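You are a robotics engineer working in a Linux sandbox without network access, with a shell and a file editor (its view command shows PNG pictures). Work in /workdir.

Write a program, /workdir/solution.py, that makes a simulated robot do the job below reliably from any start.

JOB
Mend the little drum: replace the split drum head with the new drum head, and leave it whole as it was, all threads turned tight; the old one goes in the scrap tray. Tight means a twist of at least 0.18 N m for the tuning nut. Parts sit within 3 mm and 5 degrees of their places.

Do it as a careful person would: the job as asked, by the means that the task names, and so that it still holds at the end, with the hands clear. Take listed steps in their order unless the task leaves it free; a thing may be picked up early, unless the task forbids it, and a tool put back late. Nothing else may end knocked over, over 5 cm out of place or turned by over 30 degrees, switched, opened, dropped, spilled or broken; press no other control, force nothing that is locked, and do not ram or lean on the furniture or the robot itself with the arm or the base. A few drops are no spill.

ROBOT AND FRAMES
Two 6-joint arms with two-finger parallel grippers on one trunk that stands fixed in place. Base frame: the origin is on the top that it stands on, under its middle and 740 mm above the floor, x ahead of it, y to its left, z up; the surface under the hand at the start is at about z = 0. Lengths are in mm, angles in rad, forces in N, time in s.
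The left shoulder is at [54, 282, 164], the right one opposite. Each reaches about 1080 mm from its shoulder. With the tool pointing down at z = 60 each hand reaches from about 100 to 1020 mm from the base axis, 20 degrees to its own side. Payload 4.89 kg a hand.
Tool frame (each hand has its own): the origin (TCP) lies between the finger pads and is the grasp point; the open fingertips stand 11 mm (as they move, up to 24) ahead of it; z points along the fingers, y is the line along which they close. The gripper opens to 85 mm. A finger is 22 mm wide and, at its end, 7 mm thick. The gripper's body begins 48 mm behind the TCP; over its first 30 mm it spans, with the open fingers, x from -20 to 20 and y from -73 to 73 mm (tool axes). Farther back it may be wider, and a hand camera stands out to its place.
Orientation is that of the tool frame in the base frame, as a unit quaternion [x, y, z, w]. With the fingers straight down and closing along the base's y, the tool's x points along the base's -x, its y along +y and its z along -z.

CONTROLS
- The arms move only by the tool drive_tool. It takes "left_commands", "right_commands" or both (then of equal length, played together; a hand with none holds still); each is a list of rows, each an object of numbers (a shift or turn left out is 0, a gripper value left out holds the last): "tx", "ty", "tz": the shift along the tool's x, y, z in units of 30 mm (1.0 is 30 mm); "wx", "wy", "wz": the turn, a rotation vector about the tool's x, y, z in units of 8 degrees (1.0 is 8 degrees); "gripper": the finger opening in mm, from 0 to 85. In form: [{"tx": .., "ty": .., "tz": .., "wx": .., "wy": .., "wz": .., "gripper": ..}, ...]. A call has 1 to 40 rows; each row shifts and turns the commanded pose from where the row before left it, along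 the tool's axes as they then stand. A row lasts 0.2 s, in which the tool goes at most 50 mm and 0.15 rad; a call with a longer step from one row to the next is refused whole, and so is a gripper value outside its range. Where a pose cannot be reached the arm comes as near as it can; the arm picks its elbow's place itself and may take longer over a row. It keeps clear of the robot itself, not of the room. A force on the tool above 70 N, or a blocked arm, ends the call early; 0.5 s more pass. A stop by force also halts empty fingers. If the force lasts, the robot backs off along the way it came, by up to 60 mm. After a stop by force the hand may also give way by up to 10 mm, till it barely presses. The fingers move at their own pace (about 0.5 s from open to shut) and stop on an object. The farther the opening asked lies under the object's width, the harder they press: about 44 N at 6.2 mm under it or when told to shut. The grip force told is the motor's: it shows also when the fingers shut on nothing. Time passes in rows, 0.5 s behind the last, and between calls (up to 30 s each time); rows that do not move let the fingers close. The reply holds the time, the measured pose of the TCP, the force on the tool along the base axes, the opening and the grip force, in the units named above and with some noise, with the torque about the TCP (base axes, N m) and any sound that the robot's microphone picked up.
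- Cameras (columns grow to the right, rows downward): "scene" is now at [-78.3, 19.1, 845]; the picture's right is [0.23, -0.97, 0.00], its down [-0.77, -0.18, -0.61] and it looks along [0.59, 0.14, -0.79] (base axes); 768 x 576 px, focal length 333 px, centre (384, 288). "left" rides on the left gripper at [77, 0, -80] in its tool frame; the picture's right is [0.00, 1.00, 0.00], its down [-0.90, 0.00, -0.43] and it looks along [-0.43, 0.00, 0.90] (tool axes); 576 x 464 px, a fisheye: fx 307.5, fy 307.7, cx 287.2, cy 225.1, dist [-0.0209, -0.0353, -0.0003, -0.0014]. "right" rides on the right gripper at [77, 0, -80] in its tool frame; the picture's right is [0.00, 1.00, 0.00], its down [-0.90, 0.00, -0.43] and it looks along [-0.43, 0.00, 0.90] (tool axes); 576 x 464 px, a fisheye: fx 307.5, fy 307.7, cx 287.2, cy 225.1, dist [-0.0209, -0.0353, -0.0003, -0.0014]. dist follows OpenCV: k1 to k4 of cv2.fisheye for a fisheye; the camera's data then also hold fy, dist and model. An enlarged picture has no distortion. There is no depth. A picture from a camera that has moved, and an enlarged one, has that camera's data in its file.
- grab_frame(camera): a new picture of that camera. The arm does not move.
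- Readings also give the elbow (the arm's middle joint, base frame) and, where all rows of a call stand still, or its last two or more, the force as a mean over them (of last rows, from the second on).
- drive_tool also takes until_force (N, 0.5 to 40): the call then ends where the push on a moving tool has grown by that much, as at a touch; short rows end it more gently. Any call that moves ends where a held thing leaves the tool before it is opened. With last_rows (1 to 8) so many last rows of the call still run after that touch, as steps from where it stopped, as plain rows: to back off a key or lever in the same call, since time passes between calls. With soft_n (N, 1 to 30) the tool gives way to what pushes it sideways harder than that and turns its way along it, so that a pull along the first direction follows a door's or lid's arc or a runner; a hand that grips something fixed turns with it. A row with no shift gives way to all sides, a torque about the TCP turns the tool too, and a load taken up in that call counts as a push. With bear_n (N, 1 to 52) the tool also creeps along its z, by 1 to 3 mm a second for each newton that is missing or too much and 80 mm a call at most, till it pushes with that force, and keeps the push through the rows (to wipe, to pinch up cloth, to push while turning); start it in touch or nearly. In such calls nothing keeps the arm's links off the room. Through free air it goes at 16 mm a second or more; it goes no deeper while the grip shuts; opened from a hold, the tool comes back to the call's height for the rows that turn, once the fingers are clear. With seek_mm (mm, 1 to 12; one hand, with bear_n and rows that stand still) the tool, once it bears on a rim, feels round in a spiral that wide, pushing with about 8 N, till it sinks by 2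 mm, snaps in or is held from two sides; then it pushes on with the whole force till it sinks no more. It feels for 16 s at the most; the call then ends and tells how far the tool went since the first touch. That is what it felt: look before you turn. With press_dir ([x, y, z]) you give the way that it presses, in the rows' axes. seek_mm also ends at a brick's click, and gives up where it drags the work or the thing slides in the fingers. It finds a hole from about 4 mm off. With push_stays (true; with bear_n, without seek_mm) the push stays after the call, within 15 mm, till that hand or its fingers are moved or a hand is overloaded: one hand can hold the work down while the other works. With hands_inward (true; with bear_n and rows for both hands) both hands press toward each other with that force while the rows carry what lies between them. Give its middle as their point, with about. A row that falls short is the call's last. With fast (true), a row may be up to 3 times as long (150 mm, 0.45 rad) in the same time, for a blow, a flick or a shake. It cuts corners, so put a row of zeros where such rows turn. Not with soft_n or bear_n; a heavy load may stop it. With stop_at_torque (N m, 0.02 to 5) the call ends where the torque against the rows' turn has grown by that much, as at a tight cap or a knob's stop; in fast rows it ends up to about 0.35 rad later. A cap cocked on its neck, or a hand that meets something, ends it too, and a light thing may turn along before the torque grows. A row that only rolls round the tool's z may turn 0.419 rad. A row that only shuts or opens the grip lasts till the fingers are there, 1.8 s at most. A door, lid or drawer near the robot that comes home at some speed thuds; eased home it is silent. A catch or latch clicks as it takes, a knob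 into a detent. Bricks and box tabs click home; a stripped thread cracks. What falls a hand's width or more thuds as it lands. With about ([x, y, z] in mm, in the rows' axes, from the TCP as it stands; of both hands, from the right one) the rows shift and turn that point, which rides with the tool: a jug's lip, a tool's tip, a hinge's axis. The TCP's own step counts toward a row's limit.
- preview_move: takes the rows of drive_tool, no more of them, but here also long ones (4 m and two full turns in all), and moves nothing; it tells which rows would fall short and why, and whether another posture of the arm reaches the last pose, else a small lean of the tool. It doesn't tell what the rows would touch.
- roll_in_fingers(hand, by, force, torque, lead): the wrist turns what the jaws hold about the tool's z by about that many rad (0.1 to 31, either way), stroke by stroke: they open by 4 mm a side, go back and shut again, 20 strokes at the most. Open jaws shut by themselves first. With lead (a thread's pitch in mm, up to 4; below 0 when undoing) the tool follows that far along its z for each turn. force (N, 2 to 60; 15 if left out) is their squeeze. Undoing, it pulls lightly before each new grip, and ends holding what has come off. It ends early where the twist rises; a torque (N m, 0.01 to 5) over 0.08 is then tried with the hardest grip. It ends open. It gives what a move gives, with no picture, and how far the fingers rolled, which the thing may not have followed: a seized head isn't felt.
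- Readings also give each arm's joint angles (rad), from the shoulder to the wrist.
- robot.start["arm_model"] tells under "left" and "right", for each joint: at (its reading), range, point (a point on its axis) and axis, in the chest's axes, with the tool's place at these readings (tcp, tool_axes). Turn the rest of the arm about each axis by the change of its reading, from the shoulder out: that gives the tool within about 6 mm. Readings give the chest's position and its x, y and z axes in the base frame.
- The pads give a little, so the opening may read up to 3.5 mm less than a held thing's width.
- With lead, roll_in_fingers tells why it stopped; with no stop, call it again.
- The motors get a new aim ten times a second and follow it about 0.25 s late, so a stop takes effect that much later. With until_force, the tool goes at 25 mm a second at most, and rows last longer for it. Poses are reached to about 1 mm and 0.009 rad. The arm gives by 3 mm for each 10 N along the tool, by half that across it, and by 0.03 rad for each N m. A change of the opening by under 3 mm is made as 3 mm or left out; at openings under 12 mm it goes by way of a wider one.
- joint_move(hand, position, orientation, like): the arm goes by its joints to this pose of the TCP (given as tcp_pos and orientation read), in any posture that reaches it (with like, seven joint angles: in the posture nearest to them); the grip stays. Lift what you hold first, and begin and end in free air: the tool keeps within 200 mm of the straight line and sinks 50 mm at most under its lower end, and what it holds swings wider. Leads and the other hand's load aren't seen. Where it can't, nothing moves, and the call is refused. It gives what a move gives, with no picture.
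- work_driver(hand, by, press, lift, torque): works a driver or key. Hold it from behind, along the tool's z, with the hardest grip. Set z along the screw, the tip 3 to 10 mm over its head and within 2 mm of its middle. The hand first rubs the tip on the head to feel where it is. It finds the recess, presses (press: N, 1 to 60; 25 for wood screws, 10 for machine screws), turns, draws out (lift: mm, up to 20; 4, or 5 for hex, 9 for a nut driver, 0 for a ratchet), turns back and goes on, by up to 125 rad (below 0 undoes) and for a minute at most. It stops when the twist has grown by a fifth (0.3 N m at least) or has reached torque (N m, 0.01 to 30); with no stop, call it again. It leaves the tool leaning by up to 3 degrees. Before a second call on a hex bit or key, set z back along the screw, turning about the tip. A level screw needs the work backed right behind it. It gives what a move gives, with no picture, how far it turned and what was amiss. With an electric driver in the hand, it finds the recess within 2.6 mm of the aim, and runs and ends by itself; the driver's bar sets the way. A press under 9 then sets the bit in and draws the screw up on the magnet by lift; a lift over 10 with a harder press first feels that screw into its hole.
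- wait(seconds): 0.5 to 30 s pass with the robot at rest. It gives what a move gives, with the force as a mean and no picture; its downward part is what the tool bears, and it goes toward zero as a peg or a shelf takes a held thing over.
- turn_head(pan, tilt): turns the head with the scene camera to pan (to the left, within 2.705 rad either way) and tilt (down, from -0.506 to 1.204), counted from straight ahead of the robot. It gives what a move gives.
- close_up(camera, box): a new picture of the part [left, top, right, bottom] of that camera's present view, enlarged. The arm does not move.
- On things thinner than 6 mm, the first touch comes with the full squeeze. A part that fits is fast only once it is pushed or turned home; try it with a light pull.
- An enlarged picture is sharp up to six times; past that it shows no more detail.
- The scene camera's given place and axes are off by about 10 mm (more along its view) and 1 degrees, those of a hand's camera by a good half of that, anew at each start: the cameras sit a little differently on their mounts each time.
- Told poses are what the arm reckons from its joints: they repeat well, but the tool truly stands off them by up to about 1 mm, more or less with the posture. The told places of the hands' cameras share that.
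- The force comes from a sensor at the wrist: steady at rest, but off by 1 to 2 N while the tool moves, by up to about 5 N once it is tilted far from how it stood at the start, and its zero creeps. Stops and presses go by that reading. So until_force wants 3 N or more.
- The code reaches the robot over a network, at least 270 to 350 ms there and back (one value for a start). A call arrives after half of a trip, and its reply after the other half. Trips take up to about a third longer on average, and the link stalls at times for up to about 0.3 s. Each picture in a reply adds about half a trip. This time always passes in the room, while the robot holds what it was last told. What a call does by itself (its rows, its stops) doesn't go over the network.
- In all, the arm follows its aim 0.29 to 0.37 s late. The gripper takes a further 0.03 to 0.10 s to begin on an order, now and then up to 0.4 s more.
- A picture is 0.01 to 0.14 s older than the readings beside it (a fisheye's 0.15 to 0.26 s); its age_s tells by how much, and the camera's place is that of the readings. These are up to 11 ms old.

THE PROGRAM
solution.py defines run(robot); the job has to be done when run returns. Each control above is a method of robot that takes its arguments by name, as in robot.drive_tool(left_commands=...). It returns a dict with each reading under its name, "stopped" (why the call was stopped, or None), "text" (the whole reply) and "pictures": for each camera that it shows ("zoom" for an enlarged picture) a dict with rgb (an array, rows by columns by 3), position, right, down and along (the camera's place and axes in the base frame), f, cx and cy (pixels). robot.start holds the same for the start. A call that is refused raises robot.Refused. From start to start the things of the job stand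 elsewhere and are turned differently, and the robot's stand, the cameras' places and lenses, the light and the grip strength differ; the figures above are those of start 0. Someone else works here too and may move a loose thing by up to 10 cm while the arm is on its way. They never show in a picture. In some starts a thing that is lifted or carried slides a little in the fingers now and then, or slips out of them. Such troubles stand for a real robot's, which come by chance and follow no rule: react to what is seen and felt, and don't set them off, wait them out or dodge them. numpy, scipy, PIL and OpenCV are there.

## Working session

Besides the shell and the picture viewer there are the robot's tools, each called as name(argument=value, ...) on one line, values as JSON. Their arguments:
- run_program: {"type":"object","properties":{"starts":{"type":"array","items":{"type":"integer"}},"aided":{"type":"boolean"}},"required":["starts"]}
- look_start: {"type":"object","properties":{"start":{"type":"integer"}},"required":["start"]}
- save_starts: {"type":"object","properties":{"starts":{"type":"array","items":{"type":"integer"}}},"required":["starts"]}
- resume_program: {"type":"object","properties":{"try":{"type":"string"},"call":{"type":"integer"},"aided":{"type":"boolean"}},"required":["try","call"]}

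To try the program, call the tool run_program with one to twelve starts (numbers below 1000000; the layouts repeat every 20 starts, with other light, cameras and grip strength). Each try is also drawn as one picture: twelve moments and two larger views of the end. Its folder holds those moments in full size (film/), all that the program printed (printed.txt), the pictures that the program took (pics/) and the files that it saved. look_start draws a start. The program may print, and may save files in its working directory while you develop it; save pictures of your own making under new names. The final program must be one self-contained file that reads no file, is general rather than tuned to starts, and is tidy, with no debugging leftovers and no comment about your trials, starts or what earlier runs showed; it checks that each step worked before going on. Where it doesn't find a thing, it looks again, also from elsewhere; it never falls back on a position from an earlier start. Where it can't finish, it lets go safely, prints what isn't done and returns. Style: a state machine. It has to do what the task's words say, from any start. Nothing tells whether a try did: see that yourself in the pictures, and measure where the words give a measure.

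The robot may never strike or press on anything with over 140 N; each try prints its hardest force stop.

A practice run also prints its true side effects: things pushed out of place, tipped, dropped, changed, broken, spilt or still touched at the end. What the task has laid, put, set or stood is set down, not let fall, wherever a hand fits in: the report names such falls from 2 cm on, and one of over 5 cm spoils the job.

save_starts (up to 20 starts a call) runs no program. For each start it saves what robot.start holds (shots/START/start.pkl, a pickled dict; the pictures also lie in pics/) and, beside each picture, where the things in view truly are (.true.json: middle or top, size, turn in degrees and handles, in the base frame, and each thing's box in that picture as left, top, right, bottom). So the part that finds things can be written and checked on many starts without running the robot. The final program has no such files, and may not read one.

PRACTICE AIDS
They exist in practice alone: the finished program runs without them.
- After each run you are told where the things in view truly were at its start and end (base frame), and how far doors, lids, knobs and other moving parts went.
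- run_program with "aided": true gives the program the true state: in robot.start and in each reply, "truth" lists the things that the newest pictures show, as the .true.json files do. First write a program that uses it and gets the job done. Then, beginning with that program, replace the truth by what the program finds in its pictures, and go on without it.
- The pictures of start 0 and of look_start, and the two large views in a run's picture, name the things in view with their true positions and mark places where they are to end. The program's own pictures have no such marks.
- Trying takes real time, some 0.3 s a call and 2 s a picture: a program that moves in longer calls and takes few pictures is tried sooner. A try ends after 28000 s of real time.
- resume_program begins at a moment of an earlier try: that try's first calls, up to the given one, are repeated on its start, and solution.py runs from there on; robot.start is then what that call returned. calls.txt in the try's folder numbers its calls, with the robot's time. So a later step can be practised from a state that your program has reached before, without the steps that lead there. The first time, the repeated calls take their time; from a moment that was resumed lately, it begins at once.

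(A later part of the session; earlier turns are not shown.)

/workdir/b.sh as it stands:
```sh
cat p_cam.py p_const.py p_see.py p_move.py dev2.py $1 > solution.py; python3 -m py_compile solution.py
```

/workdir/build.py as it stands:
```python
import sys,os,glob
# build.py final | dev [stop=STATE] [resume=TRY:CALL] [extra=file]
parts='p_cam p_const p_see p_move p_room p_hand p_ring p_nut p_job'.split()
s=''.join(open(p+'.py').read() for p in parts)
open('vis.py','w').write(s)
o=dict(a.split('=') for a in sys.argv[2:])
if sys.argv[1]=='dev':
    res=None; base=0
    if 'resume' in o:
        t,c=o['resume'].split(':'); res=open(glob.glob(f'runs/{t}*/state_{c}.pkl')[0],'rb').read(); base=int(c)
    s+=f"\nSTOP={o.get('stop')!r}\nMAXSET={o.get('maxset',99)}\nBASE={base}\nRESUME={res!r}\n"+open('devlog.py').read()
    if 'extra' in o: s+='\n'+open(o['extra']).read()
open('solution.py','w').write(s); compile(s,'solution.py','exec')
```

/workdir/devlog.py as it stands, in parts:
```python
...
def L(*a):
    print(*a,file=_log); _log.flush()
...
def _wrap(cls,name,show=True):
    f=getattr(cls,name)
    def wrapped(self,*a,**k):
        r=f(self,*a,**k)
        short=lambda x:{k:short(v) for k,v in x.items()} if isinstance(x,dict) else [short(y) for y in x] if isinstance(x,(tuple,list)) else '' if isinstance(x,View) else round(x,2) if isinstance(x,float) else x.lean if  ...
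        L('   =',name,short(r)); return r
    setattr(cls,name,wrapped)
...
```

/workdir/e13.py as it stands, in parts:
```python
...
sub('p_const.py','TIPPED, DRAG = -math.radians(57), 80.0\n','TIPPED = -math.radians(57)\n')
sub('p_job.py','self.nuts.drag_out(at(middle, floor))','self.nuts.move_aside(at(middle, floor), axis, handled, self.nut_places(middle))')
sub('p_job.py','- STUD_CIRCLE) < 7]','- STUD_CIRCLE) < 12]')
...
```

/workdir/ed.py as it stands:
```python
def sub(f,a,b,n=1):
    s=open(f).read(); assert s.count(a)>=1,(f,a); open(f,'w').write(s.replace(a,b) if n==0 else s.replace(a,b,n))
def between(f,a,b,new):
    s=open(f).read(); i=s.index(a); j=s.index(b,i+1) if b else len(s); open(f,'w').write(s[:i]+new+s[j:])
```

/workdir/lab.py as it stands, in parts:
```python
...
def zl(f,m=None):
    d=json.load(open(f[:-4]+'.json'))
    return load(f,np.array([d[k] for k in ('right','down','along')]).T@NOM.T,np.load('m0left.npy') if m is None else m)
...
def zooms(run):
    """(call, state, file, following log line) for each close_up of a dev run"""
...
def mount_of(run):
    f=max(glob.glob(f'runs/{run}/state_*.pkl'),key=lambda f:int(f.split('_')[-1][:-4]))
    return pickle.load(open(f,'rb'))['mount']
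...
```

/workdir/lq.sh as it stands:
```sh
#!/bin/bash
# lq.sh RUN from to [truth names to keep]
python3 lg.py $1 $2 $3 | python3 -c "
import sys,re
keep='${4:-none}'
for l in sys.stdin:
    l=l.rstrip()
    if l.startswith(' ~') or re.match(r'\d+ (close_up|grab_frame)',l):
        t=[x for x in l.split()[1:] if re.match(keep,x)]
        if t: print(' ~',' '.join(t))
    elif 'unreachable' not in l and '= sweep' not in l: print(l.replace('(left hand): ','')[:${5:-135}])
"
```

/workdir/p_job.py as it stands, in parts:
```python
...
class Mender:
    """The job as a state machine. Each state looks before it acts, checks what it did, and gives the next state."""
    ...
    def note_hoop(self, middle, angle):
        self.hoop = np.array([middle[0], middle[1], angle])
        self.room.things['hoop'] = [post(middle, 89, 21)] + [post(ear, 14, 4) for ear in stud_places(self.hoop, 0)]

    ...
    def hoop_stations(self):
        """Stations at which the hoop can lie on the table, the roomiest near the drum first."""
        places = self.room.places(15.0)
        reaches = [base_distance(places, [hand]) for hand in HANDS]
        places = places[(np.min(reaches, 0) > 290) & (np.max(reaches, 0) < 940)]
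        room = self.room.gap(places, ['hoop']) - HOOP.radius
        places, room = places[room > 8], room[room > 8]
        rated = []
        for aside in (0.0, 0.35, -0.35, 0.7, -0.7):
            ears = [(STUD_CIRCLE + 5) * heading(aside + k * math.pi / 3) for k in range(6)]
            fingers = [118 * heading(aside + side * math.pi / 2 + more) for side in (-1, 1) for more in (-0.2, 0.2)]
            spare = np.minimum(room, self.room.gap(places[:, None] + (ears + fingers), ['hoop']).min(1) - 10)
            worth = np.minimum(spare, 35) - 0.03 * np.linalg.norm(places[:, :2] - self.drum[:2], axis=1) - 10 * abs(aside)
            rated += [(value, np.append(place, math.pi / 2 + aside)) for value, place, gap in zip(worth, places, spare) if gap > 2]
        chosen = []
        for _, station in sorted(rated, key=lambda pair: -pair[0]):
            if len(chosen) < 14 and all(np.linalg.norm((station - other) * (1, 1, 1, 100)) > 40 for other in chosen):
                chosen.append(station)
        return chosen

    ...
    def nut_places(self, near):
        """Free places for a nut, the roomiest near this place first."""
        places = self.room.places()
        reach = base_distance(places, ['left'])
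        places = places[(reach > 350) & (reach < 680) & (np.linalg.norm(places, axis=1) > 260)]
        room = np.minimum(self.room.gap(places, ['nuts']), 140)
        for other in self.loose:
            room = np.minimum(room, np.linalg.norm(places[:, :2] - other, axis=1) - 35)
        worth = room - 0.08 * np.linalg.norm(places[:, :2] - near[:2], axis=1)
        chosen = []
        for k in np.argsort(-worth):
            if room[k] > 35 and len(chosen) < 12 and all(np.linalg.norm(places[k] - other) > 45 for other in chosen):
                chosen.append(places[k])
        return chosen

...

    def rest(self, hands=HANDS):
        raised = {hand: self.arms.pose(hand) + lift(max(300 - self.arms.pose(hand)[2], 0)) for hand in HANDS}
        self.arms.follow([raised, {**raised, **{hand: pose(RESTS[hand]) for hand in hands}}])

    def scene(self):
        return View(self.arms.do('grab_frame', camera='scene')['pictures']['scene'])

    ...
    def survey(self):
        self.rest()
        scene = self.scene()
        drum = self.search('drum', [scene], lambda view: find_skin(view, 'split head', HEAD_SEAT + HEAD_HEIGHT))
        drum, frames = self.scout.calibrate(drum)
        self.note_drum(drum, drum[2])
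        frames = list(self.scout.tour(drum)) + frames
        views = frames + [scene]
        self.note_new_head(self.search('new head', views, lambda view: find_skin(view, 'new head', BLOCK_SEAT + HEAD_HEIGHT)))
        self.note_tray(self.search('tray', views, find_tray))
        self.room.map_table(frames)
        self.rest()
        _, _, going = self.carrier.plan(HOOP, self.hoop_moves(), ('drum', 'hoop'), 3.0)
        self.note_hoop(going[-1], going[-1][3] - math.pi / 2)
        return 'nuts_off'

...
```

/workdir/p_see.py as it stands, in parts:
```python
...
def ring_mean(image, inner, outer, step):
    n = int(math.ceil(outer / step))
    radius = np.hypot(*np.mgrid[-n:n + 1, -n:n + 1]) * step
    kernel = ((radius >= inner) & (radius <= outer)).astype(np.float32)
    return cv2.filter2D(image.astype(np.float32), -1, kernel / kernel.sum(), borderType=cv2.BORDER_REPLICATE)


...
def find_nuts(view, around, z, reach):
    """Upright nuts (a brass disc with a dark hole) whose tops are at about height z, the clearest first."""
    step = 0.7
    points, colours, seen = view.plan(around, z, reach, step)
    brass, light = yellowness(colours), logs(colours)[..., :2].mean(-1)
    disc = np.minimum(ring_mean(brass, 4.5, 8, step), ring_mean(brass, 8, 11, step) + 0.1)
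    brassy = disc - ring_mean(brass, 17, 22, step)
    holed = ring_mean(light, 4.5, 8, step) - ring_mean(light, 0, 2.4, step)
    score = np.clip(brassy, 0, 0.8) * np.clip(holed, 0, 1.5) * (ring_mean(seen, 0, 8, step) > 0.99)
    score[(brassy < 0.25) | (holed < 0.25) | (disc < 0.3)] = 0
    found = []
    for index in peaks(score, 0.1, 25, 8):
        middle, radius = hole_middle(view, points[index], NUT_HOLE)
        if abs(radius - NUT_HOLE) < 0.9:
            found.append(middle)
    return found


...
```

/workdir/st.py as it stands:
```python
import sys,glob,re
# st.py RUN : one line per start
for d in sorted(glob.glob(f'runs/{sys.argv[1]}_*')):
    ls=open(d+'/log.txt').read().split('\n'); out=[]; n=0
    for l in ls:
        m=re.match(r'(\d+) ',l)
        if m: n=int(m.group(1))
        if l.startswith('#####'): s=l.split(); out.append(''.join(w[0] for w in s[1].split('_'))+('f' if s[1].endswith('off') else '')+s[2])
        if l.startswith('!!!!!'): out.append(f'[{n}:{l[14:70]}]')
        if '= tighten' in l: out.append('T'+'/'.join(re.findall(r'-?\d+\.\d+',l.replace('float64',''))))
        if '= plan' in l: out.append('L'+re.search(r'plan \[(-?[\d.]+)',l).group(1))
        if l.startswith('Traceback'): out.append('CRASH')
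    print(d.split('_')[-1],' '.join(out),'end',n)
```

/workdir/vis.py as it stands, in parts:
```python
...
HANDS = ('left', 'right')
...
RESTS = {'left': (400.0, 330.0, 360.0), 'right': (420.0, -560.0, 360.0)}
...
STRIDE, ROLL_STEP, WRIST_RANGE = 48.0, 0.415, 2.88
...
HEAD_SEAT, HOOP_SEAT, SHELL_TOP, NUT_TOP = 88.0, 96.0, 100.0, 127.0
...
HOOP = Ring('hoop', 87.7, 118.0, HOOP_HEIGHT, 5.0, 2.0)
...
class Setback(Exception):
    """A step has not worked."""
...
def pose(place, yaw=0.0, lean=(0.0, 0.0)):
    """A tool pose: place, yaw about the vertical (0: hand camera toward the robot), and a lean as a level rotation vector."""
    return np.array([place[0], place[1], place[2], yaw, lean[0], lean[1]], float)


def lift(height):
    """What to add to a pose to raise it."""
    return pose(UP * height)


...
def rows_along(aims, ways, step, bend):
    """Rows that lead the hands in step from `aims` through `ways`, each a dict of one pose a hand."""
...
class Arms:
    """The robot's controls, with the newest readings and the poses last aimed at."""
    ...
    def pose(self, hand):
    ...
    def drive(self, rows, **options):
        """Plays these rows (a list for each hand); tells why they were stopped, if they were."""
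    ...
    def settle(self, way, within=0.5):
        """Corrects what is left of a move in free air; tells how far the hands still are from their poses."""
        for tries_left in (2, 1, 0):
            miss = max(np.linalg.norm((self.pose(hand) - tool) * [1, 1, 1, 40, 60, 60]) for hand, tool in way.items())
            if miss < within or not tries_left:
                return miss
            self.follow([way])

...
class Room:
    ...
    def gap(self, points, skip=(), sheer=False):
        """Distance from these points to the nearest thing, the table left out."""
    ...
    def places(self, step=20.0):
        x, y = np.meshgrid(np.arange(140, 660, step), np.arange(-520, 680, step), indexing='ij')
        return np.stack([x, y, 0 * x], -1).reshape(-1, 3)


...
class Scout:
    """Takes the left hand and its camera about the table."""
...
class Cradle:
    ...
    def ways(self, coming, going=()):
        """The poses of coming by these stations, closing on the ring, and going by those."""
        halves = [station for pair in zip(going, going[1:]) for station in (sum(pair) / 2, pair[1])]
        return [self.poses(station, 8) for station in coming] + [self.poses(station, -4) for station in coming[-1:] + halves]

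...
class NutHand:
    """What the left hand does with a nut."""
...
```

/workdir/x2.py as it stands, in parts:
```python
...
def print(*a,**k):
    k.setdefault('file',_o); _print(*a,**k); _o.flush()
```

```bash
cd /workdir && python3 - <<'E'
from ed import *
sub('p_see.py',"score = np.clip(brassy, 0, 0.8) * np.clip(holed, 0, 1.5) * (ring_mean(seen, 0, 8, step) > 0.99)","score = np.tanh(brassy) * holed * (ring_mean(seen, 0, 8, step) > 0.99)")
between('p_job.py',"    def rest(self","    def scene(",'''    def rest(self, hands=HANDS):
        """Raises both hands, and takes these out of the way."""
        self.arms.settle({hand: self.arms.pose(hand) + lift(max(300 - self.arms.pose(hand)[2], 0)) for hand in HANDS}, 20.0)
        self.arms.settle({hand: pose(RESTS[hand]) for hand in hands}, 5.0)

''')
sub('p_job.py',"        self.note_hoop(going[-1], going[-1][3] - math.pi / 2)\n","        self.hoop = going[-1][:3]\n")
sub('p_job.py',"room = self.room.gap(places, ['hoop']) - HOOP.radius","room = self.room.gap(places) - HOOP.radius")
sub('p_job.py',"self.room.gap(places[:, None] + (ears + fingers), ['hoop'])","self.room.gap(places[:, None] + (ears + fingers))")
sub('p_job.py','''        """Free places for a nut, the roomiest near this place first."""''','''        """Free places for a nut away from the hoop's, the roomiest near this place first."""''')
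sub('p_job.py','''        for other in self.loose:
            room = np.minimum(room, np.linalg.norm(places[:, :2] - other, axis=1) - 35)
''','''        for other, radius in [(self.hoop, 100)] + [(nut, 35) for nut in self.loose]:
            room = np.minimum(room, np.linalg.norm(places[:, :2] - other[:2], axis=1) - radius)
''')
E
cat > x5.py <<'E'
_fo=Arms.follow; _tr=Scout.travel; _M=[]; _left=[3]; _armed=[False]
_mi=Mender.__init__
def _mi2(self,robot): _mi(self,robot); _M.append(self)
Mender.__init__=_mi2
_un=NutHand.unscrew
def _un2(self,stud):
    _un(self,stud); _armed[0]=True
NutHand.unscrew=_un2
_pk=NutHand.pick
def _pk2(self,*a):
    _pk(self,*a); _armed[0]=_armed[0] or (_M[0].scrapped and len(_M[0].mounted) not in _did)
    if _M[0].scrapped: _did.add(len(_M[0].mounted))
_did=set()
NutHand.pick=_pk2
def _fo2(self,ways,grip=None,**k):
    if _armed[0] and len(ways)>=3 and list(ways[0])==['left']:
        _armed[0]=False
        rows=rows_along({'left':self.pose('left')},ways,STRIDE,0.14)['left']
        rng=np.random.default_rng(int(abs(self.pose('left')[:2]@(1000,37)))); i=int(rng.integers(0,max(int(len(rows)*0.8),1)))
        rows=rows[:i+3]; rows[i]['gripper']=34.
        self.drive({'left':rows}); self.drive({'left':[{},{},{'gripper':19.},{}]})
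        L('DROP',i,self.pose('left')[:3]); _sb[0]-=1; SB.clear()
        raise Setback('injected drop')
    return _fo(self,ways,grip,**k)
Arms.follow=_fo2
SB=Counter()
def Counter(): return SB
_wrap(NutHand,'move_aside')
E
python3 build.py final && cat > t19.py <<'E'
from lab import *
import sys
bad=n=0
for d in sorted(glob.glob('runs/030_*')):
    run=d.split('/')[1]; m=mount_of(run); txt=open(d+'/log.txt').read(); out=[]
    for z in zooms(run):
        if z[1] not in('nuts_off','nuts_on','tighten','inspect','seat_hoop'): continue
        ls=txt.split(f'\n{z[0]} close_up')[1].split('\n')[:4]
        ls=[l for l in ls if 'see_hoop_on_drum' in l]
        if not ls: continue
        st=np.array([[float(t) for t in x.split(',')] for x in re.findall(r'array\(\[([^\]]*)\]',ls[0])])
        mid=st[:3].mean(0)
        nuts=[x for x in find_nuts(zl(z[2],m),mid,NUT_TOP,125.) if abs(np.linalg.norm((x-mid)[:2])-105)<12]
        out.append(f'{len(st)-3}{len(nuts)}')
    print(run,' '.join(out))
E
python3 t19.py
```

```text
030_start40 33 22 11 00 00 00 11 22 33 33 33 33 33
030_start41 33 22 11 11 00 00 00 11 11 22 33 33 33 33 33
030_start42 13 33 22 11 00 00 00 11 22 33 33 33 33 33
030_start43 33 22 11 00 00 00 11 22 33 33 33 33 33
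030_start47 33 22 11 00 00 00 11 22 33 33 33 33 33
030_start49 23 33 22 11 00 00 00 11 22 13 23 23 33 23 23 23 33
030_start51 33 22 11 00 00 00 11 22 33 33 33 33 33
030_start52 33 22 11 11 11 11 11
030_start54 33 22 11 00 00 00 11 22 33 33 33 33 33
030_start55 33 22 11 00 00 00 00 11 11 22 33 33 33 33 33
030_start57 33 22 11 00 00 00 11 11 11 22 33 33 33 33 33
030_start59 23 33 22 11 00 00 00 11 22 22 33 33 33 33 33
```

```bash
cd /workdir && python3 build.py dev stop=hoop_off maxset=3 extra=x5.py
```

```text
(no output)
```

run_program(starts=[0,2,3,5,6,8,9,10,12,14,16,19], aided=true)

```text
start 0: the program ran to its end; ended at 594 s after 302 calls; force stops 0; side effects: dr nut1 was dropped, not set down; dr nut2 was dropped, not set down; dr nut0 was dropped, not set down; picture: runs/031_start0/film.png
truly, at the start (base frame, mm): drum shell middle [397.0, 55.0, 58.0], turned -74.0 degrees; new drum head middle [251.0, 324.0, 37.0], turned 164.0 degrees; drum hoop middle [398.0, 56.0, 106.0], turned -74.0 degrees; tuning nut middle [486.0, 81.0, 113.0], turned -74.0 degrees; tuning nut middle [310.0, 125.0, 113.0], turned -74.0 degrees; tuning nut middle [359.0, -50.0, 113.0], turned -74.0 degrees; split drum head middle [385.0, 52.0, 95.0], turned -74.0 degrees; scrap top [400.0, -230.0, 4.0], turned -90.0 degrees; drum leaflet middle [657.0, 150.0, 133.0], turned -95.0 degrees; stock box middle [760.0, 450.0, 28.0], turned -89.0 degrees; scrap tray middle [400.0, -230.0, 15.0], turned -90.0 degrees; single sleeve middle [688.0, -452.0, 10.0], turned -89.0 degrees; single sleeve middle [693.0, -447.0, 6.0], turned -89.0 degrees; single sleeve middle [693.0, -454.0, 2.0], turned -93.0 degrees
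truly, at the end (base frame, mm): drum shell middle [398.0, 57.0, 58.0], turned -75.0 degrees; new drum head middle [251.0, 324.0, 37.0], turned 164.0 degrees; drum hoop middle [399.0, 57.0, 106.0], turned -75.0 degrees; tuning nut middle [381.0, 640.0, 14.0], turned -87.0 degrees; tuning nut middle [598.0, 620.0, 14.0], turned 156.0 degrees; tuning nut middle [460.0, 220.0, 14.0], turned -141.0 degrees; split drum head middle [386.0, 54.0, 95.0], turned -75.0 degrees; scrap top [400.0, -230.0, 4.0], turned -90.0 degrees; drum leaflet middle [657.0, 150.0, 133.0], turned -95.0 degrees; scrap tray middle [400.0, -230.0, 15.0], turned -90.0 degrees
Setback while taking the tuning nuts off: injected drop.
Setback while taking the tuning nuts off: injected drop.
Setback while taking the tuning nuts off: injected drop.
Setback while taking the tuning nuts off: injected drop.

start 2: the program ran to its end; ended at 519 s after 232 calls; force stops 0; side effects: dr nut1 was dropped, not set down; dr nut2 was dropped, not set down; dr nut0 was dropped, not set down; picture: runs/031_start2/film.png
truly, at the start (base frame, mm): drum shell middle [410.0, 26.0, 58.0], turned -111.0 degrees; new drum head middle [384.0, 277.0, 37.0], turned 169.0 degrees; drum hoop middle [411.0, 26.0, 106.0], turned -111.0 degrees; tuning nut middle [496.0, -8.0, 113.0], turned -111.0 degrees; tuning nut middle [383.0, 134.0, 113.0], turned -111.0 degrees; tuning nut middle [316.0, -35.0, 113.0], turned -111.0 degrees; split drum head middle [398.0, 30.0, 95.0], turned -111.0 degrees; scrap top [350.0, -280.0, 4.0], turned -90.0 degrees; drum leaflet middle [665.0, -30.0, 133.0], turned -92.0 degrees; stock box middle [710.0, 400.0, 28.0], turned -89.0 degrees; scrap tray middle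 [350.0, -280.0, 15.0], turned -90.0 degrees
truly, at the end (base frame, mm): drum shell middle [409.0, 28.0, 58.0], turned -112.0 degrees; new drum head middle [384.0, 277.0, 37.0], turned 169.0 degrees; drum hoop middle [410.0, 28.0, 106.0], turned -112.0 degrees; tuning nut middle [519.0, 460.0, 14.0], turned 82.0 degrees; tuning nut middle [381.0, 580.0, 14.0], turned 49.0 degrees; tuning nut middle [560.0, 620.0, 14.0], turned 67.0 degrees; split drum head middle [397.0, 33.0, 95.0], turned -112.0 degrees; scrap top [350.0, -280.0, 4.0], turned -90.0 degrees; drum leaflet middle [665.0, -30.0, 133.0], turned -92.0 degrees; single sleeve middle [638.0, -501.0, 10.0], turned -89.0 degrees; single sleeve middle [643.0, -497.0, 6.0], turned -89.0 degrees; single sleeve middle [644.0, -504.0, 2.0], turned -93.0 degrees
Setback while taking the tuning nuts off: injected drop.
Setback while taking the tuning nuts off: injected drop.
Setback while taking the tuning nuts off: injected drop.

start 3: the program ran to its end; ended at 331 s after 174 calls; force stops 0; side effects: none; picture: runs/031_start3/film.png
truly, at the start (base frame, mm): drum shell middle [327.0, 164.0, 58.0], turned -57.0 degrees; new drum head middle [306.0, 448.0, 37.0], turned 169.0 degrees; drum hoop middle [328.0, 165.0, 106.0], turned -57.0 degrees; tuning nut middle [405.0, 214.0, 113.0], turned -57.0 degrees; tuning nut middle [223.0, 206.0, 113.0], turned -57.0 degrees; tuning nut middle [321.0, 52.0, 113.0], turned -57.0 degrees; split drum head middle [316.0, 157.0, 95.0], turned -57.0 degrees; scrap top [350.0, -130.0, 4.0], turned -90.0 degrees; drum leaflet middle [634.0, 145.0, 133.0], turned -104.0 degrees; stock box middle [710.0, 550.0, 28.0], turned -89.0 degrees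; scrap tray middle [350.0, -130.0, 15.0], turned -90.0 degrees; pencil middle [725.0, 730.0, 3.0], turned -70.0 degrees
truly, at the end (base frame, mm): drum shell middle [326.0, 164.0, 58.0], turned -59.0 degrees; new drum head middle [306.0, 448.0, 37.0], turned 169.0 degrees; drum hoop middle [327.0, 165.0, 106.0], turned -59.0 degrees; tuning nut middle [540.0, 500.0, 14.0], turned 13.0 degrees; tuning nut middle [241.0, 262.0, 10.0], turned 139.0 degrees; tuning nut middle [318.0, 53.0, 113.0], turned -59.0 degrees; split drum head middle [316.0, 158.0, 95.0], turned -59.0 degrees; scrap top [350.0, -130.0, 4.0], turned -90.0 degrees; round block middle [306.0, 448.0, 21.0], turned 169.0 degrees; drum leaflet middle [634.0, 145.0, 133.0], turned -104.0 degrees; scrap tray middle [350.0, -130.0, 15.0], turned -90.0 degrees
Setback while taking the tuning nuts off: injected drop.
Setback while taking the tuning nuts off: injected drop.
Setback while taking the tuning nuts off: the left hand has no way to where it is needed.
Setback while taking the tuning nuts off: the left hand has no way to where it is needed.
Setback while taking the tuning nuts off: the left hand has no way to where it is needed.

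start 5: the program ran to its end; ended at 327 s after 146 calls; force stops 0; side effects: none; picture: runs/031_start5/film.png
truly, at the start (base frame, mm): drum shell middle [362.0, 99.0, 58.0], turned -60.0 degrees; new drum head middle [375.0, 398.0, 37.0], turned -178.0 degrees; drum hoop middle [363.0, 100.0, 106.0], turned -60.0 degrees; tuning nut middle [442.0, 146.0, 113.0], turned -60.0 degrees; tuning nut middle [260.0, 145.0, 113.0], turned -60.0 degrees; tuning nut middle [352.0, -12.0, 113.0], turned -60.0 degrees; split drum head middle [351.0, 93.0, 95.0], turned -60.0 degrees; scrap top [350.0, -180.0, 4.0], turned -90.0 degrees; drum leaflet middle [632.0, -16.0, 133.0], turned -94.0 degrees; scrap tray middle [350.0, -180.0, 15.0], turned -90.0 degrees
truly, at the end (base frame, mm): 
Setback while taking the tuning nuts off: injected drop.
Setback while taking the tuning nuts off: injected drop.
Setback while taking the tuning nuts off: the nut does not come off in the fingers.
Setback while taking the tuning nuts off: the nut does not come off in the fingers.
Setback while taking the tuning nuts off: the nut does not come off in the fingers.

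start 6: the program ran to its end; ended at 576 s after 263 calls; force stops 0; side effects: dr nut0 was dropped, not set down; dr nut1 was dropped, not set down; dr nut2 was dropped, not set down; picture: runs/031_start6/film.png
truly, at the start (base frame, mm): drum shell middle [416.0, 113.0, 58.0], turned -122.0 degrees; new drum head middle [279.0, 392.0, 37.0], turned -149.0 degrees; drum hoop middle [417.0, 112.0, 106.0], turned -122.0 degrees; tuning nut middle [495.0, 64.0, 113.0], turned -122.0 degrees; tuning nut middle [409.0, 224.0, 113.0], turned -122.0 degrees; tuning nut middle [313.0, 70.0, 113.0], turned -122.0 degrees; split drum head middle [406.0, 119.0, 95.0], turned -122.0 degrees; scrap top [400.0, -180.0, 4.0], turned -90.0 degrees; drum leaflet middle [710.0, 16.0, 133.0], turned -95.0 degrees; scrap tray middle [400.0, -180.0, 15.0], turned -90.0 degrees; stock box middle [760.0, 500.0, 28.0], turned -89.0 degrees; single sleeve middle [688.0, -401.0, 10.0], turned -89.0 degrees; single sleeve middle [693.0, -397.0, 6.0], turned -89.0 degrees; single sleeve middle [694.0, -404.0, 2.0], turned -93.0 degrees
truly, at the end (base frame, mm): drum shell middle [417.0, 112.0, 58.0], turned -120.0 degrees; new drum head middle [279.0, 392.0, 37.0], turned -149.0 degrees; drum hoop middle [418.0, 111.0, 106.0], turned -120.0 degrees; tuning nut middle [439.0, 560.0, 14.0], turned -22.0 degrees; tuning nut middle [600.0, 639.0, 14.0], turned 97.0 degrees; tuning nut middle [319.0, 660.0, 14.0], turned -179.0 degrees; split drum head middle [406.0, 118.0, 95.0], turned -120.0 degrees; scrap top [400.0, -180.0, 4.0], turned -90.0 degrees; drum leaflet middle [710.0, 16.0, 133.0], turned -95.0 degrees; scrap tray middle [400.0, -180.0, 15.0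], turned -90.0 degrees
Setback while taking the tuning nuts off: injected drop.
Setback while taking the tuning nuts off: injected drop.
Setback while taking the tuning nuts off: injected drop.
Setback while taking the tuning nuts off: injected drop.

start 8: the program ran to its end; ended at 471 s after 276 calls; force stops 0; side effects: none; picture: runs/031_start8/film.png
truly, at the start (base frame, mm): drum shell middle [210.0, 116.0, 58.0], turned -69.0 degrees; new drum head middle [304.0, 391.0, 37.0], turned 180.0 degrees; drum hoop middle [211.0, 117.0, 106.0], turned -69.0 degrees; tuning nut middle [296.0, 150.0, 113.0], turned -69.0 degrees; tuning nut middle [116.0, 177.0, 113.0], turned -69.0 degrees; tuning nut middle [182.0, 8.0, 113.0], turned -69.0 degrees; split drum head middle [198.0, 112.0, 95.0], turned -69.0 degrees; scrap top [350.0, -180.0, 4.0], turned -90.0 degrees; drum leaflet middle [619.0, 117.0, 133.0], turned -78.0 degrees; stock box middle [710.0, 500.0, 28.0], turned -89.0 degrees; pencil middle [725.0, 680.0, 3.0], turned -70.0 degrees; scrap tray middle [350.0, -180.0, 15.0], turned -90.0 degrees
truly, at the end (base frame, mm): drum shell middle [209.0, 117.0, 58.0], turned -68.0 degrees; new drum head middle [304.0, 391.0, 37.0], turned 180.0 degrees; drum hoop middle [210.0, 117.0, 106.0], turned -68.0 degrees; tuning nut middle [402.0, 59.0, 14.0], turned 78.0 degrees; tuning nut middle [188.0, 364.0, 10.0], turned 41.0 degrees; tuning nut middle [182.0, 8.0, 113.0], turned -68.0 degrees; split drum head middle [197.0, 112.0, 95.0], turned -68.0 degrees; scrap top [350.0, -180.0, 4.0], turned -90.0 degrees; scrap tray middle [350.0, -180.0, 15.0], turned -90.0 degrees; single sleeve middle [638.0, -402.0, 10.0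], turned -89.0 degrees; single sleeve middle [643.0, -397.0, 6.0], turned -89.0 degrees; drum leaflet middle [619.0, 117.0, 133.0], turned -78.0 degrees; single sleeve middle [643.0, -404.0, 2.0], turned -93.0 degrees
Setback while taking the tuning nuts off: injected drop.
Setback while taking the tuning nuts off: injected drop.
Setback while taking the tuning nuts off: a tuning nut is not to be found.
Setback while taking the tuning nuts off: a tuning nut is not to be found.
Setback while taking the tuning nuts off: a tuning nut is not to be found.

start 9: the program ran to its end; ended at 398 s after 200 calls; force stops 0; side effects: none; picture: runs/031_start9/film.png
truly, at the start (base frame, mm): drum shell middle [493.0, 84.0, 58.0], turned -95.0 degrees; new drum head middle [409.0, 329.0, 37.0], turned -167.0 degrees; drum hoop middle [494.0, 84.0, 106.0], turned -95.0 degrees; tuning nut middle [585.0, 75.0, 113.0], turned -95.0 degrees; tuning nut middle [436.0, 180.0, 113.0], turned -95.0 degrees; tuning nut middle [420.0, -1.0, 113.0], turned -95.0 degrees; split drum head middle [480.0, 85.0, 95.0], turned -95.0 degrees; scrap top [400.0, -230.0, 4.0], turned -90.0 degrees; scrap tray middle [400.0, -230.0, 15.0], turned -90.0 degrees; drum leaflet middle [723.0, 10.0, 133.0], turned -89.0 degrees
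truly, at the end (base frame, mm): drum shell middle [494.0, 85.0, 58.0], turned -95.0 degrees; new drum head middle [409.0, 329.0, 37.0], turned -167.0 degrees; drum hoop middle [495.0, 85.0, 106.0], turned -95.0 degrees; tuning nut middle [559.0, 500.0, 14.0], turned 94.0 degrees; tuning nut middle [434.0, 223.0, 14.0], turned 130.0 degrees; tuning nut middle [421.0, 1.0, 113.0], turned -95.0 degrees; split drum head middle [482.0, 86.0, 95.0], turned -95.0 degrees; scrap top [400.0, -230.0, 4.0], turned -90.0 degrees; round block middle [409.0, 329.0, 21.0], turned -167.0 degrees; drum leaflet middle [723.0, 10.0, 133.0], turned -89.0 degrees; stock box middle [760.0, 450.0, 28.0], turned -89.0 degrees
Setback while taking the tuning nuts off: injected drop.
Setback while taking the tuning nuts off: injected drop.
Setback while taking the tuning nuts off: the left hand has no way to where it is needed.
Setback while taking the tuning nuts off: the left hand has no way to where it is needed.
Setback while taking the tuning nuts off: the left hand has no way to where it is needed.

start 10: the program ran to its end; ended at 507 s after 236 calls; force stops 0; side effects: none; picture: runs/031_start10/film.png
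truly, at the start (base frame, mm): drum shell middle [398.0, 129.0, 58.0], turned -81.0 degrees; new drum head middle [356.0, 393.0, 37.0], turned -150.0 degrees; drum hoop middle [399.0, 129.0, 106.0], turned -81.0 degrees; tuning nut middle [489.0, 142.0, 113.0], turned -81.0 degrees; tuning nut middle [320.0, 209.0, 113.0], turned -81.0 degrees; tuning nut middle [347.0, 29.0, 113.0], turned -81.0 degrees; split drum head middle [386.0, 127.0, 95.0], turned -81.0 degrees; scrap top [350.0, -180.0, 4.0], turned -90.0 degrees; drum leaflet middle [659.0, 198.0, 133.0], turned -97.0 degrees; scrap tray middle [350.0, -180.0, 15.0], turned -90.0 degrees; stock box middle [710.0, 500.0, 28.0], turned -89.0 degrees; single sleeve middle [638.0, -402.0, 10.0], turned -89.0 degrees; single sleeve middle [643.0, -397.0, 6.0], turned -89.0 degrees; single sleeve middle [643.0, -404.0, 2.0], turned -93.0 degrees
truly, at the end (base frame, mm): drum shell middle [399.0, 131.0, 58.0], turned -81.0 degrees; new drum head middle [356.0, 393.0, 37.0], turned -150.0 degrees; drum hoop middle [400.0, 131.0, 106.0], turned -81.0 degrees; tuning nut middle [521.0, 560.0, 14.0], turned 132.0 degrees; tuning nut middle [360.0, 641.0, 14.0], turned 130.0 degrees; tuning nut middle [480.0, 280.0, 14.0], turned 32.0 degrees; split drum head middle [387.0, 128.0, 95.0], turned -81.0 degrees; scrap top [350.0, -180.0, 4.0], turned -90.0 degrees; drum leaflet middle [659.0, 198.0, 133.0], turned -97.0 degrees; single sleeve middle [638.0, -402.0, 10.0], turned -89.0 degrees; scrap tray middle [350.0, -180.0, 15.0], turned -90.0 degrees; single sleeve middle [643.0, -397.0, 6.0], turned -89.0 degrees
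Setback while taking the tuning nuts off: injected drop.
Setback while taking the tuning nuts off: injected drop.
Setback while taking the tuning nuts off: injected drop.
Setback while taking the tuning nuts off: the nut has slipped out of the fingers.

start 12: the program ran to its end; ended at 546 s after 302 calls; force stops 0; side effects: none; picture: runs/031_start12/film.png
truly, at the start (base frame, mm): drum shell middle [370.0, 71.0, 58.0], turned -104.0 degrees; new drum head middle [290.0, 328.0, 37.0], turned -174.0 degrees; drum hoop middle [371.0, 71.0, 106.0], turned -104.0 degrees; tuning nut middle [459.0, 49.0, 113.0], turned -104.0 degrees; tuning nut middle [328.0, 175.0, 113.0], turned -104.0 degrees; tuning nut middle [285.0, -2.0, 113.0], turned -104.0 degrees; split drum head middle [357.0, 74.0, 95.0], turned -104.0 degrees; scrap top [400.0, -230.0, 4.0], turned -90.0 degrees; drum leaflet middle [672.0, 81.0, 133.0], turned -83.0 degrees; scrap tray middle [400.0, -230.0, 15.0], turned -90.0 degrees; stock box middle [760.0, 450.0, 28.0], turned -89.0 degrees
truly, at the end (base frame, mm): drum shell middle [369.0, 72.0, 58.0], turned -101.0 degrees; new drum head middle [290.0, 328.0, 37.0], turned -174.0 degrees; drum hoop middle [370.0, 72.0, 106.0], turned -101.0 degrees; tuning nut middle [361.0, 620.0, 14.0], turned -14.0 degrees; tuning nut middle [619.0, 620.0, 14.0], turned 38.0 degrees; tuning nut middle [461.0, 219.0, 14.0], turned 52.0 degrees; split drum head middle [356.0, 75.0, 95.0], turned -101.0 degrees; scrap top [400.0, -230.0, 4.0], turned -90.0 degrees; drum leaflet middle [672.0, 81.0, 133.0], turned -83.0 degrees; scrap tray middle [400.0, -230.0, 15.0], turned -90.0 degrees
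Setback while taking the tuning nuts off: injected drop.
Setback while taking the tuning nuts off: injected drop.
Setback while taking the tuning nuts off: injected drop.

start 14: the program ran to its end; ended at 618 s after 320 calls; force stops 0; side effects: dr nut1 was dropped, not set down; dr nut2 was dropped, not set down; dr nut0 was dropped, not set down; picture: runs/031_start14/film.png
truly, at the start (base frame, mm): drum shell middle [407.0, 165.0, 58.0], turned -77.0 degrees; new drum head middle [477.0, 410.0, 37.0], turned -176.0 degrees; drum hoop middle [408.0, 165.0, 106.0], turned -77.0 degrees; tuning nut middle [497.0, 186.0, 113.0], turned -77.0 degrees; tuning nut middle [323.0, 238.0, 113.0], turned -77.0 degrees; tuning nut middle [365.0, 61.0, 113.0], turned -77.0 degrees; split drum head middle [395.0, 162.0, 95.0], turned -77.0 degrees; scrap top [400.0, -130.0, 4.0], turned -90.0 degrees; scrap tray middle [400.0, -130.0, 15.0], turned -90.0 degrees; drum leaflet middle [707.0, 138.0, 133.0], turned -90.0 degrees
truly, at the end (base frame, mm): drum shell middle [406.0, 165.0, 58.0], turned -76.0 degrees; new drum head middle [477.0, 410.0, 37.0], turned -176.0 degrees; drum hoop middle [407.0, 165.0, 106.0], turned -76.0 degrees; tuning nut middle [380.0, 620.0, 14.0], turned -16.0 degrees; tuning nut middle [561.0, 619.0, 14.0], turned 88.0 degrees; tuning nut middle [640.0, 460.0, 14.0], turned 42.0 degrees; split drum head middle [394.0, 162.0, 95.0], turned -76.0 degrees; scrap top [400.0, -130.0, 4.0], turned -90.0 degrees; drum leaflet middle [707.0, 138.0, 133.0], turned -90.0 degrees; scrap tray middle [400.0, -130.0, 15.0], turned -90.0 degrees
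Setback while taking the tuning nuts off: injected drop.
Setback while taking the tuning nuts off: injected drop.
Setback while taking the tuning nuts off: injected drop.

start 16: the program ran to its end; ended at 727 s after 307 calls; force stops 0; side effects: dr nut0 was dropped, not set down; dr nut2 was dropped, not set down; dr nut1 was dropped, not set down; picture: runs/031_start16/film.png
truly, at the start (base frame, mm): drum shell middle [294.0, 41.0, 58.0], turned -78.0 degrees; new drum head middle [380.0, 359.0, 37.0], turned -147.0 degrees; drum hoop middle [295.0, 42.0, 106.0], turned -78.0 degrees; tuning nut middle [384.0, 60.0, 113.0], turned -78.0 degrees; tuning nut middle [212.0, 117.0, 113.0], turned -78.0 degrees; tuning nut middle [249.0, -61.0, 113.0], turned -78.0 degrees; split drum head middle [282.0, 39.0, 95.0], turned -78.0 degrees; scrap top [400.0, -230.0, 4.0], turned -90.0 degrees; round block middle [380.0, 359.0, 21.0], turned -147.0 degrees; drum leaflet middle [686.0, -16.0, 133.0], turned -86.0 degrees; scrap tray middle [400.0, -230.0, 15.0], turned -90.0 degrees; single sleeve middle [688.0, -452.0, 10.0], turned -89.0 degrees; single sleeve middle [693.0, -447.0, 6.0], turned -89.0 degrees; single sleeve middle [693.0, -454.0, 2.0], turned -93.0 degrees; stock box middle [760.0, 450.0, 28.0], turned -89.0 degrees
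truly, at the end (base frame, mm): drum shell middle [297.0, 60.0, 58.0], turned -75.0 degrees; new drum head middle [380.0, 359.0, 37.0], turned -147.0 degrees; drum hoop middle [298.0, 59.0, 106.0], turned -75.0 degrees; tuning nut middle [579.0, 480.0, 14.0], turned 129.0 degrees; tuning nut middle [420.0, 579.0, 14.0], turned 111.0 degrees; tuning nut middle [621.0, 320.0, 14.0], turned 47.0 degrees; split drum head middle [285.0, 55.0, 95.0], turned -75.0 degrees; scrap top [400.0, -230.0, 4.0], turned -90.0 degrees; scrap tray middle [400.0, -230.0, 15.0], turned -90.0 degrees; round block middle [380.0, 359.0, 21.0], turned -147.0 degrees; drum leaflet middle [686.0, -16.0, 133.0], turned -86.0 degrees
Setback while taking the tuning nuts off: injected drop.
Setback while taking the tuning nuts off: injected drop.
Setback while taking the tuning nuts off: injected drop.
Setback while taking the tuning nuts off: injected drop.
Setback while taking the tuning nuts off: the hand was stopped at the nut: stopped in row 16 (left hand): the held thing left the tool; the commanded pose is now the measured one.
Setback while taking the tuning nuts off: injected drop.

start 19: the program ran to its end; ended at 467 s after 213 calls; force stops 0; side effects: none; picture: runs/031_start19/film.png
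truly, at the start (base frame, mm): drum shell middle [242.0, 138.0, 58.0], turned -72.0 degrees; new drum head middle [259.0, 397.0, 37.0], turned 159.0 degrees; drum hoop middle [243.0, 138.0, 106.0], turned -72.0 degrees; tuning nut middle [330.0, 167.0, 113.0], turned -72.0 degrees; tuning nut middle [152.0, 204.0, 113.0], turned -72.0 degrees; tuning nut middle [209.0, 31.0, 113.0], turned -72.0 degrees; split drum head middle [230.0, 134.0, 95.0], turned -72.0 degrees; scrap top [350.0, -130.0, 4.0], turned -90.0 degrees; drum leaflet middle [629.0, 105.0, 133.0], turned -95.0 degrees; scrap tray middle [350.0, -130.0, 15.0], turned -90.0 degrees; stock box middle [710.0, 550.0, 28.0], turned -89.0 degrees
truly, at the end (base frame, mm): drum shell middle [241.0, 139.0, 58.0], turned -69.0 degrees; new drum head middle [259.0, 397.0, 37.0], turned 159.0 degrees; drum hoop middle [242.0, 138.0, 106.0], turned -69.0 degrees; tuning nut middle [340.0, 641.0, 14.0], turned 168.0 degrees; tuning nut middle [520.0, 659.0, 14.0], turned 87.0 degrees; tuning nut middle [421.0, 100.0, 14.0], turned 86.0 degrees; split drum head middle [229.0, 133.0, 95.0], turned -69.0 degrees; scrap top [350.0, -130.0, 4.0], turned -90.0 degrees; scrap tray middle [350.0, -130.0, 15.0], turned -90.0 degrees; drum leaflet middle [629.0, 105.0, 133.0], turned -95.0 degrees
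Setback while taking the tuning nuts off: injected drop.
Setback while taking the tuning nuts off: injected drop.
Setback while taking the tuning nuts off: injected drop.
```

```bash
cd /workdir && python3 st.py 031 | sed 's/injected drop/D/g' | cut -c1-330; grep -c move_aside runs/031_*/log.txt | tr '\n' ' '; n=$(grep -B1 DROP runs/031_start5/log.txt | grep -oE "^[0-9]+" | tail -1); ./lq.sh 031_start5 $((n-3)) $((n+22)) tuning 140
```

```text
start0 s1 L0.0 nof44 [82:D] nof86 nof114 [153:D] nof157 [196:D] nof200 nof228 [267:D] nof271 nof299 hof302 end 302
start10 s1 L0.0 nof43 [74:D] nof77 nof97 [128:D] nof132 nof151 [181:D] nof185 [211:the nut has slipped out of the fingers] nof215 nof233 hof236 end 236
start12 s1 L0.0 nof43 [82:D] nof86 nof150 [189:D] nof193 nof221 [264:D] nof268 nof299 hof302 end 302
start14 s1 L0.0 nof43 [73:D] nof77 nof130 [161:D] nof165 nof185 [232:D] nof235 nof317 hof320 end 320
start16 s1 L0.0 nof43 [74:D] nof78 [109:D] nof113 nof132 [163:D] nof167 nof187 [224:D] nof228 [245:the hand was stopped at the nut: stopped in row 16 (left] nof249 [280:D] nof284 nof304 hof307 end 307
start19 s1 L0.0 nof43 [74:D] nof78 nof98 [128:D] nof132 nof152 [183:D] nof187 nof210 hof213 end 213
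start2 s1 L0.0 nof43 [74:D] nof78 nof98 [129:D] nof133 nof153 [187:D] nof191 nof229 hof232 end 232
start3 s1 L0.0 nof45 [76:D] nof80 nof99 [129:D] nof133 [144:the left hand has no way to where it is needed] nof148 [159:the left hand has no way to where it is needed] nof163 [174:the left hand has no way to where it is needed] end 174
start5 s1 L0.0 nof43 [74:D] nof77 [108:D] nof111 [120:the nut does not come off in the fingers] nof124 [133:the nut does not come off in the fingers] nof137 [146:the nut does not come off in the fingers] end 146
start6 s1 L0.0 nof43 [74:D] nof78 [112:D] nof116 nof134 [165:D] nof169 nof189 [228:D] nof232 nof260 hof263 end 263
start8 s1 L0.0 nof43 [74:D] nof78 nof116 [147:D] nof151 [192:a tuning nut is not to be found] nof193 [234:a tuning nut is not to be found] nof235 [276:a tuning nut is not to be found] end 276
start9 s1 L0.0 nof43 [74:D] nof77 nof131 [161:D] nof165 [174:the left hand has no way to where it is needed] nof178 [187:the left hand has no way to where it is needed] nof191 [200:the left hand has no way to where it is needed] end 200
runs/031_start0/log.txt:0 runs/031_start10/log.txt:0 runs/031_start12/log.txt:0 runs/031_start14/log.txt:8 runs/031_start16/log.txt:0 runs/031_start19/log.txt:0 runs/031_start2/log.txt:0 runs/031_start3/log.txt:0 runs/031_start5/log.txt:0 runs/031_start6/log.txt:0 runs/031_start8/log.txt:4 runs/031_start9/log.txt:0 105 draw_off>_fo2 l 444.7 147.3 165.4 2.03 F 0.4 0.0 -1.1 M -0.01 0.04 -0.03 w 25.2
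107 travel>_fo2 l 490.3 212.0 309.5 1.36 F 0.3 0.2 0.7 M -0.04 0.03 0.01 w 34.4 ['heard: thud']
108 travel>_fo2 l 490.3 212.0 309.4 1.36 F 0.4 0.3 0.8 M -0.07 0.05 0.00 w 19.2
DROP 6 [490.3 212. 309.4]
!!!!! setback injected drop
109 leave>grip l 490.3 212.0 309.4 1.36 F 0.5 0.1 0.7 M -0.03 0.07 -0.01 w 46.4
110 leave>_fo2 l 489.2 212.0 354.7 1.36 F 0.6 0.2 -0.4 M -0.03 0.07 0.00 w 46.4
111 settle>_fo2 c 410.6 -114.7 359.9 dz-1.0 d890.3 sq -0 -0 side 1 0 up -0.1 0.3 Mo 0.12 Ms 0.03 -0.03
##### nuts_off 111
113 travel>_fo2 l 387.0 93.2 318.4 -0.01 F 0.3 0.6 -0.3 M -0.10 0.02 0.00 w 85.2
 = locate [([354.52, 92.48, 115.86]), 0.0, '']
 = see_hoop_on_drum [(-0.14), {0: ([440.54, 131.47, 127. ]), 1: ([262.56, 143.3 , 127. ]), 2: ([356.4 , -12.51, 127. ])}, {0: ([440.54, 131.
116 travel>_fo2 l 439.7 131.8 166.0 -2.72 F 0.9 0.5 -0.1 M -0.07 0.11 -0.01 w 40.4
117 settle>_fo2 l 440.5 131.8 166.0 -2.72 F 1.0 0.8 0.0 M -0.12 0.11 0.00 w 40.4
118 settle>_fo2 l 440.7 131.1 165.0 -2.72 F 0.0 0.6 0.1 M -0.09 -0.02 -0.01 w 40.4
119 come_down>_fo2 l 440.5 131.7 141.3 -2.72 F 0.4 0.4 0.4 M -0.04 0.05 0.01 w 40.4
120 unscrew>grip l 440.6 131.8 141.8 -2.72 F 0.7 0.5 -0.3 M -0.04 0.09 0.01 w 19.2
!!!!! setback the nut does not come off in the fingers
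121 leave>grip l 440.6 131.8 141.8 -2.72 F 0.6 0.3 -0.4 M -0.02 0.08 0.00 w 46.4
122 leave>_fo2 l 440.8 131.8 187.1 -2.72 F 0.2 0.2 -0.9 M -0.04 0.01 -0.02 w 46.4
123 settle>_fo2 c 430.6 -214.3 330.1 dz-60.6 d691.2 sq 0 -0 side 1 0 up -0.2 0.1 Mo 0.15 Ms -0.05 0.01
124 settle>_fo2 c 410.2 -115.0 360.2 dz-0.3 d889.8 sq -1 -0 side 1 0 up 0.3 -0.1 Mo 0.16 Ms 0.12 -0.04
##### nuts_off 124
126 travel>_fo2 l 390.3 91.9 318.3 0.00 F 0.2 0.7 -0.5 M -0.11 0.04 -0.01 w 85.2
 = locate [([354.57, 92.29, 115.87]), 0.0, '']
 = see_hoop_on_drum [(-0.13), {0: ([441.78, 131.82, 127. ]), 1: ([262.62, 143.15, 127. ]), 2: ([356.45, -12.71, 127. ])}, {0: ([441.78, 131.
129 travel>_fo2 l 442.1 130.9 166.1 -2.72 F 0.3 0.1 0.2 M -0.02 0.04 0.00 w 40.0
130 settle>_fo2 l 442.0 132.1 165.7 -2.72 F 0.8 -0.2 -0.7 M 0.03 0.10 -0.01 w 40.0
```

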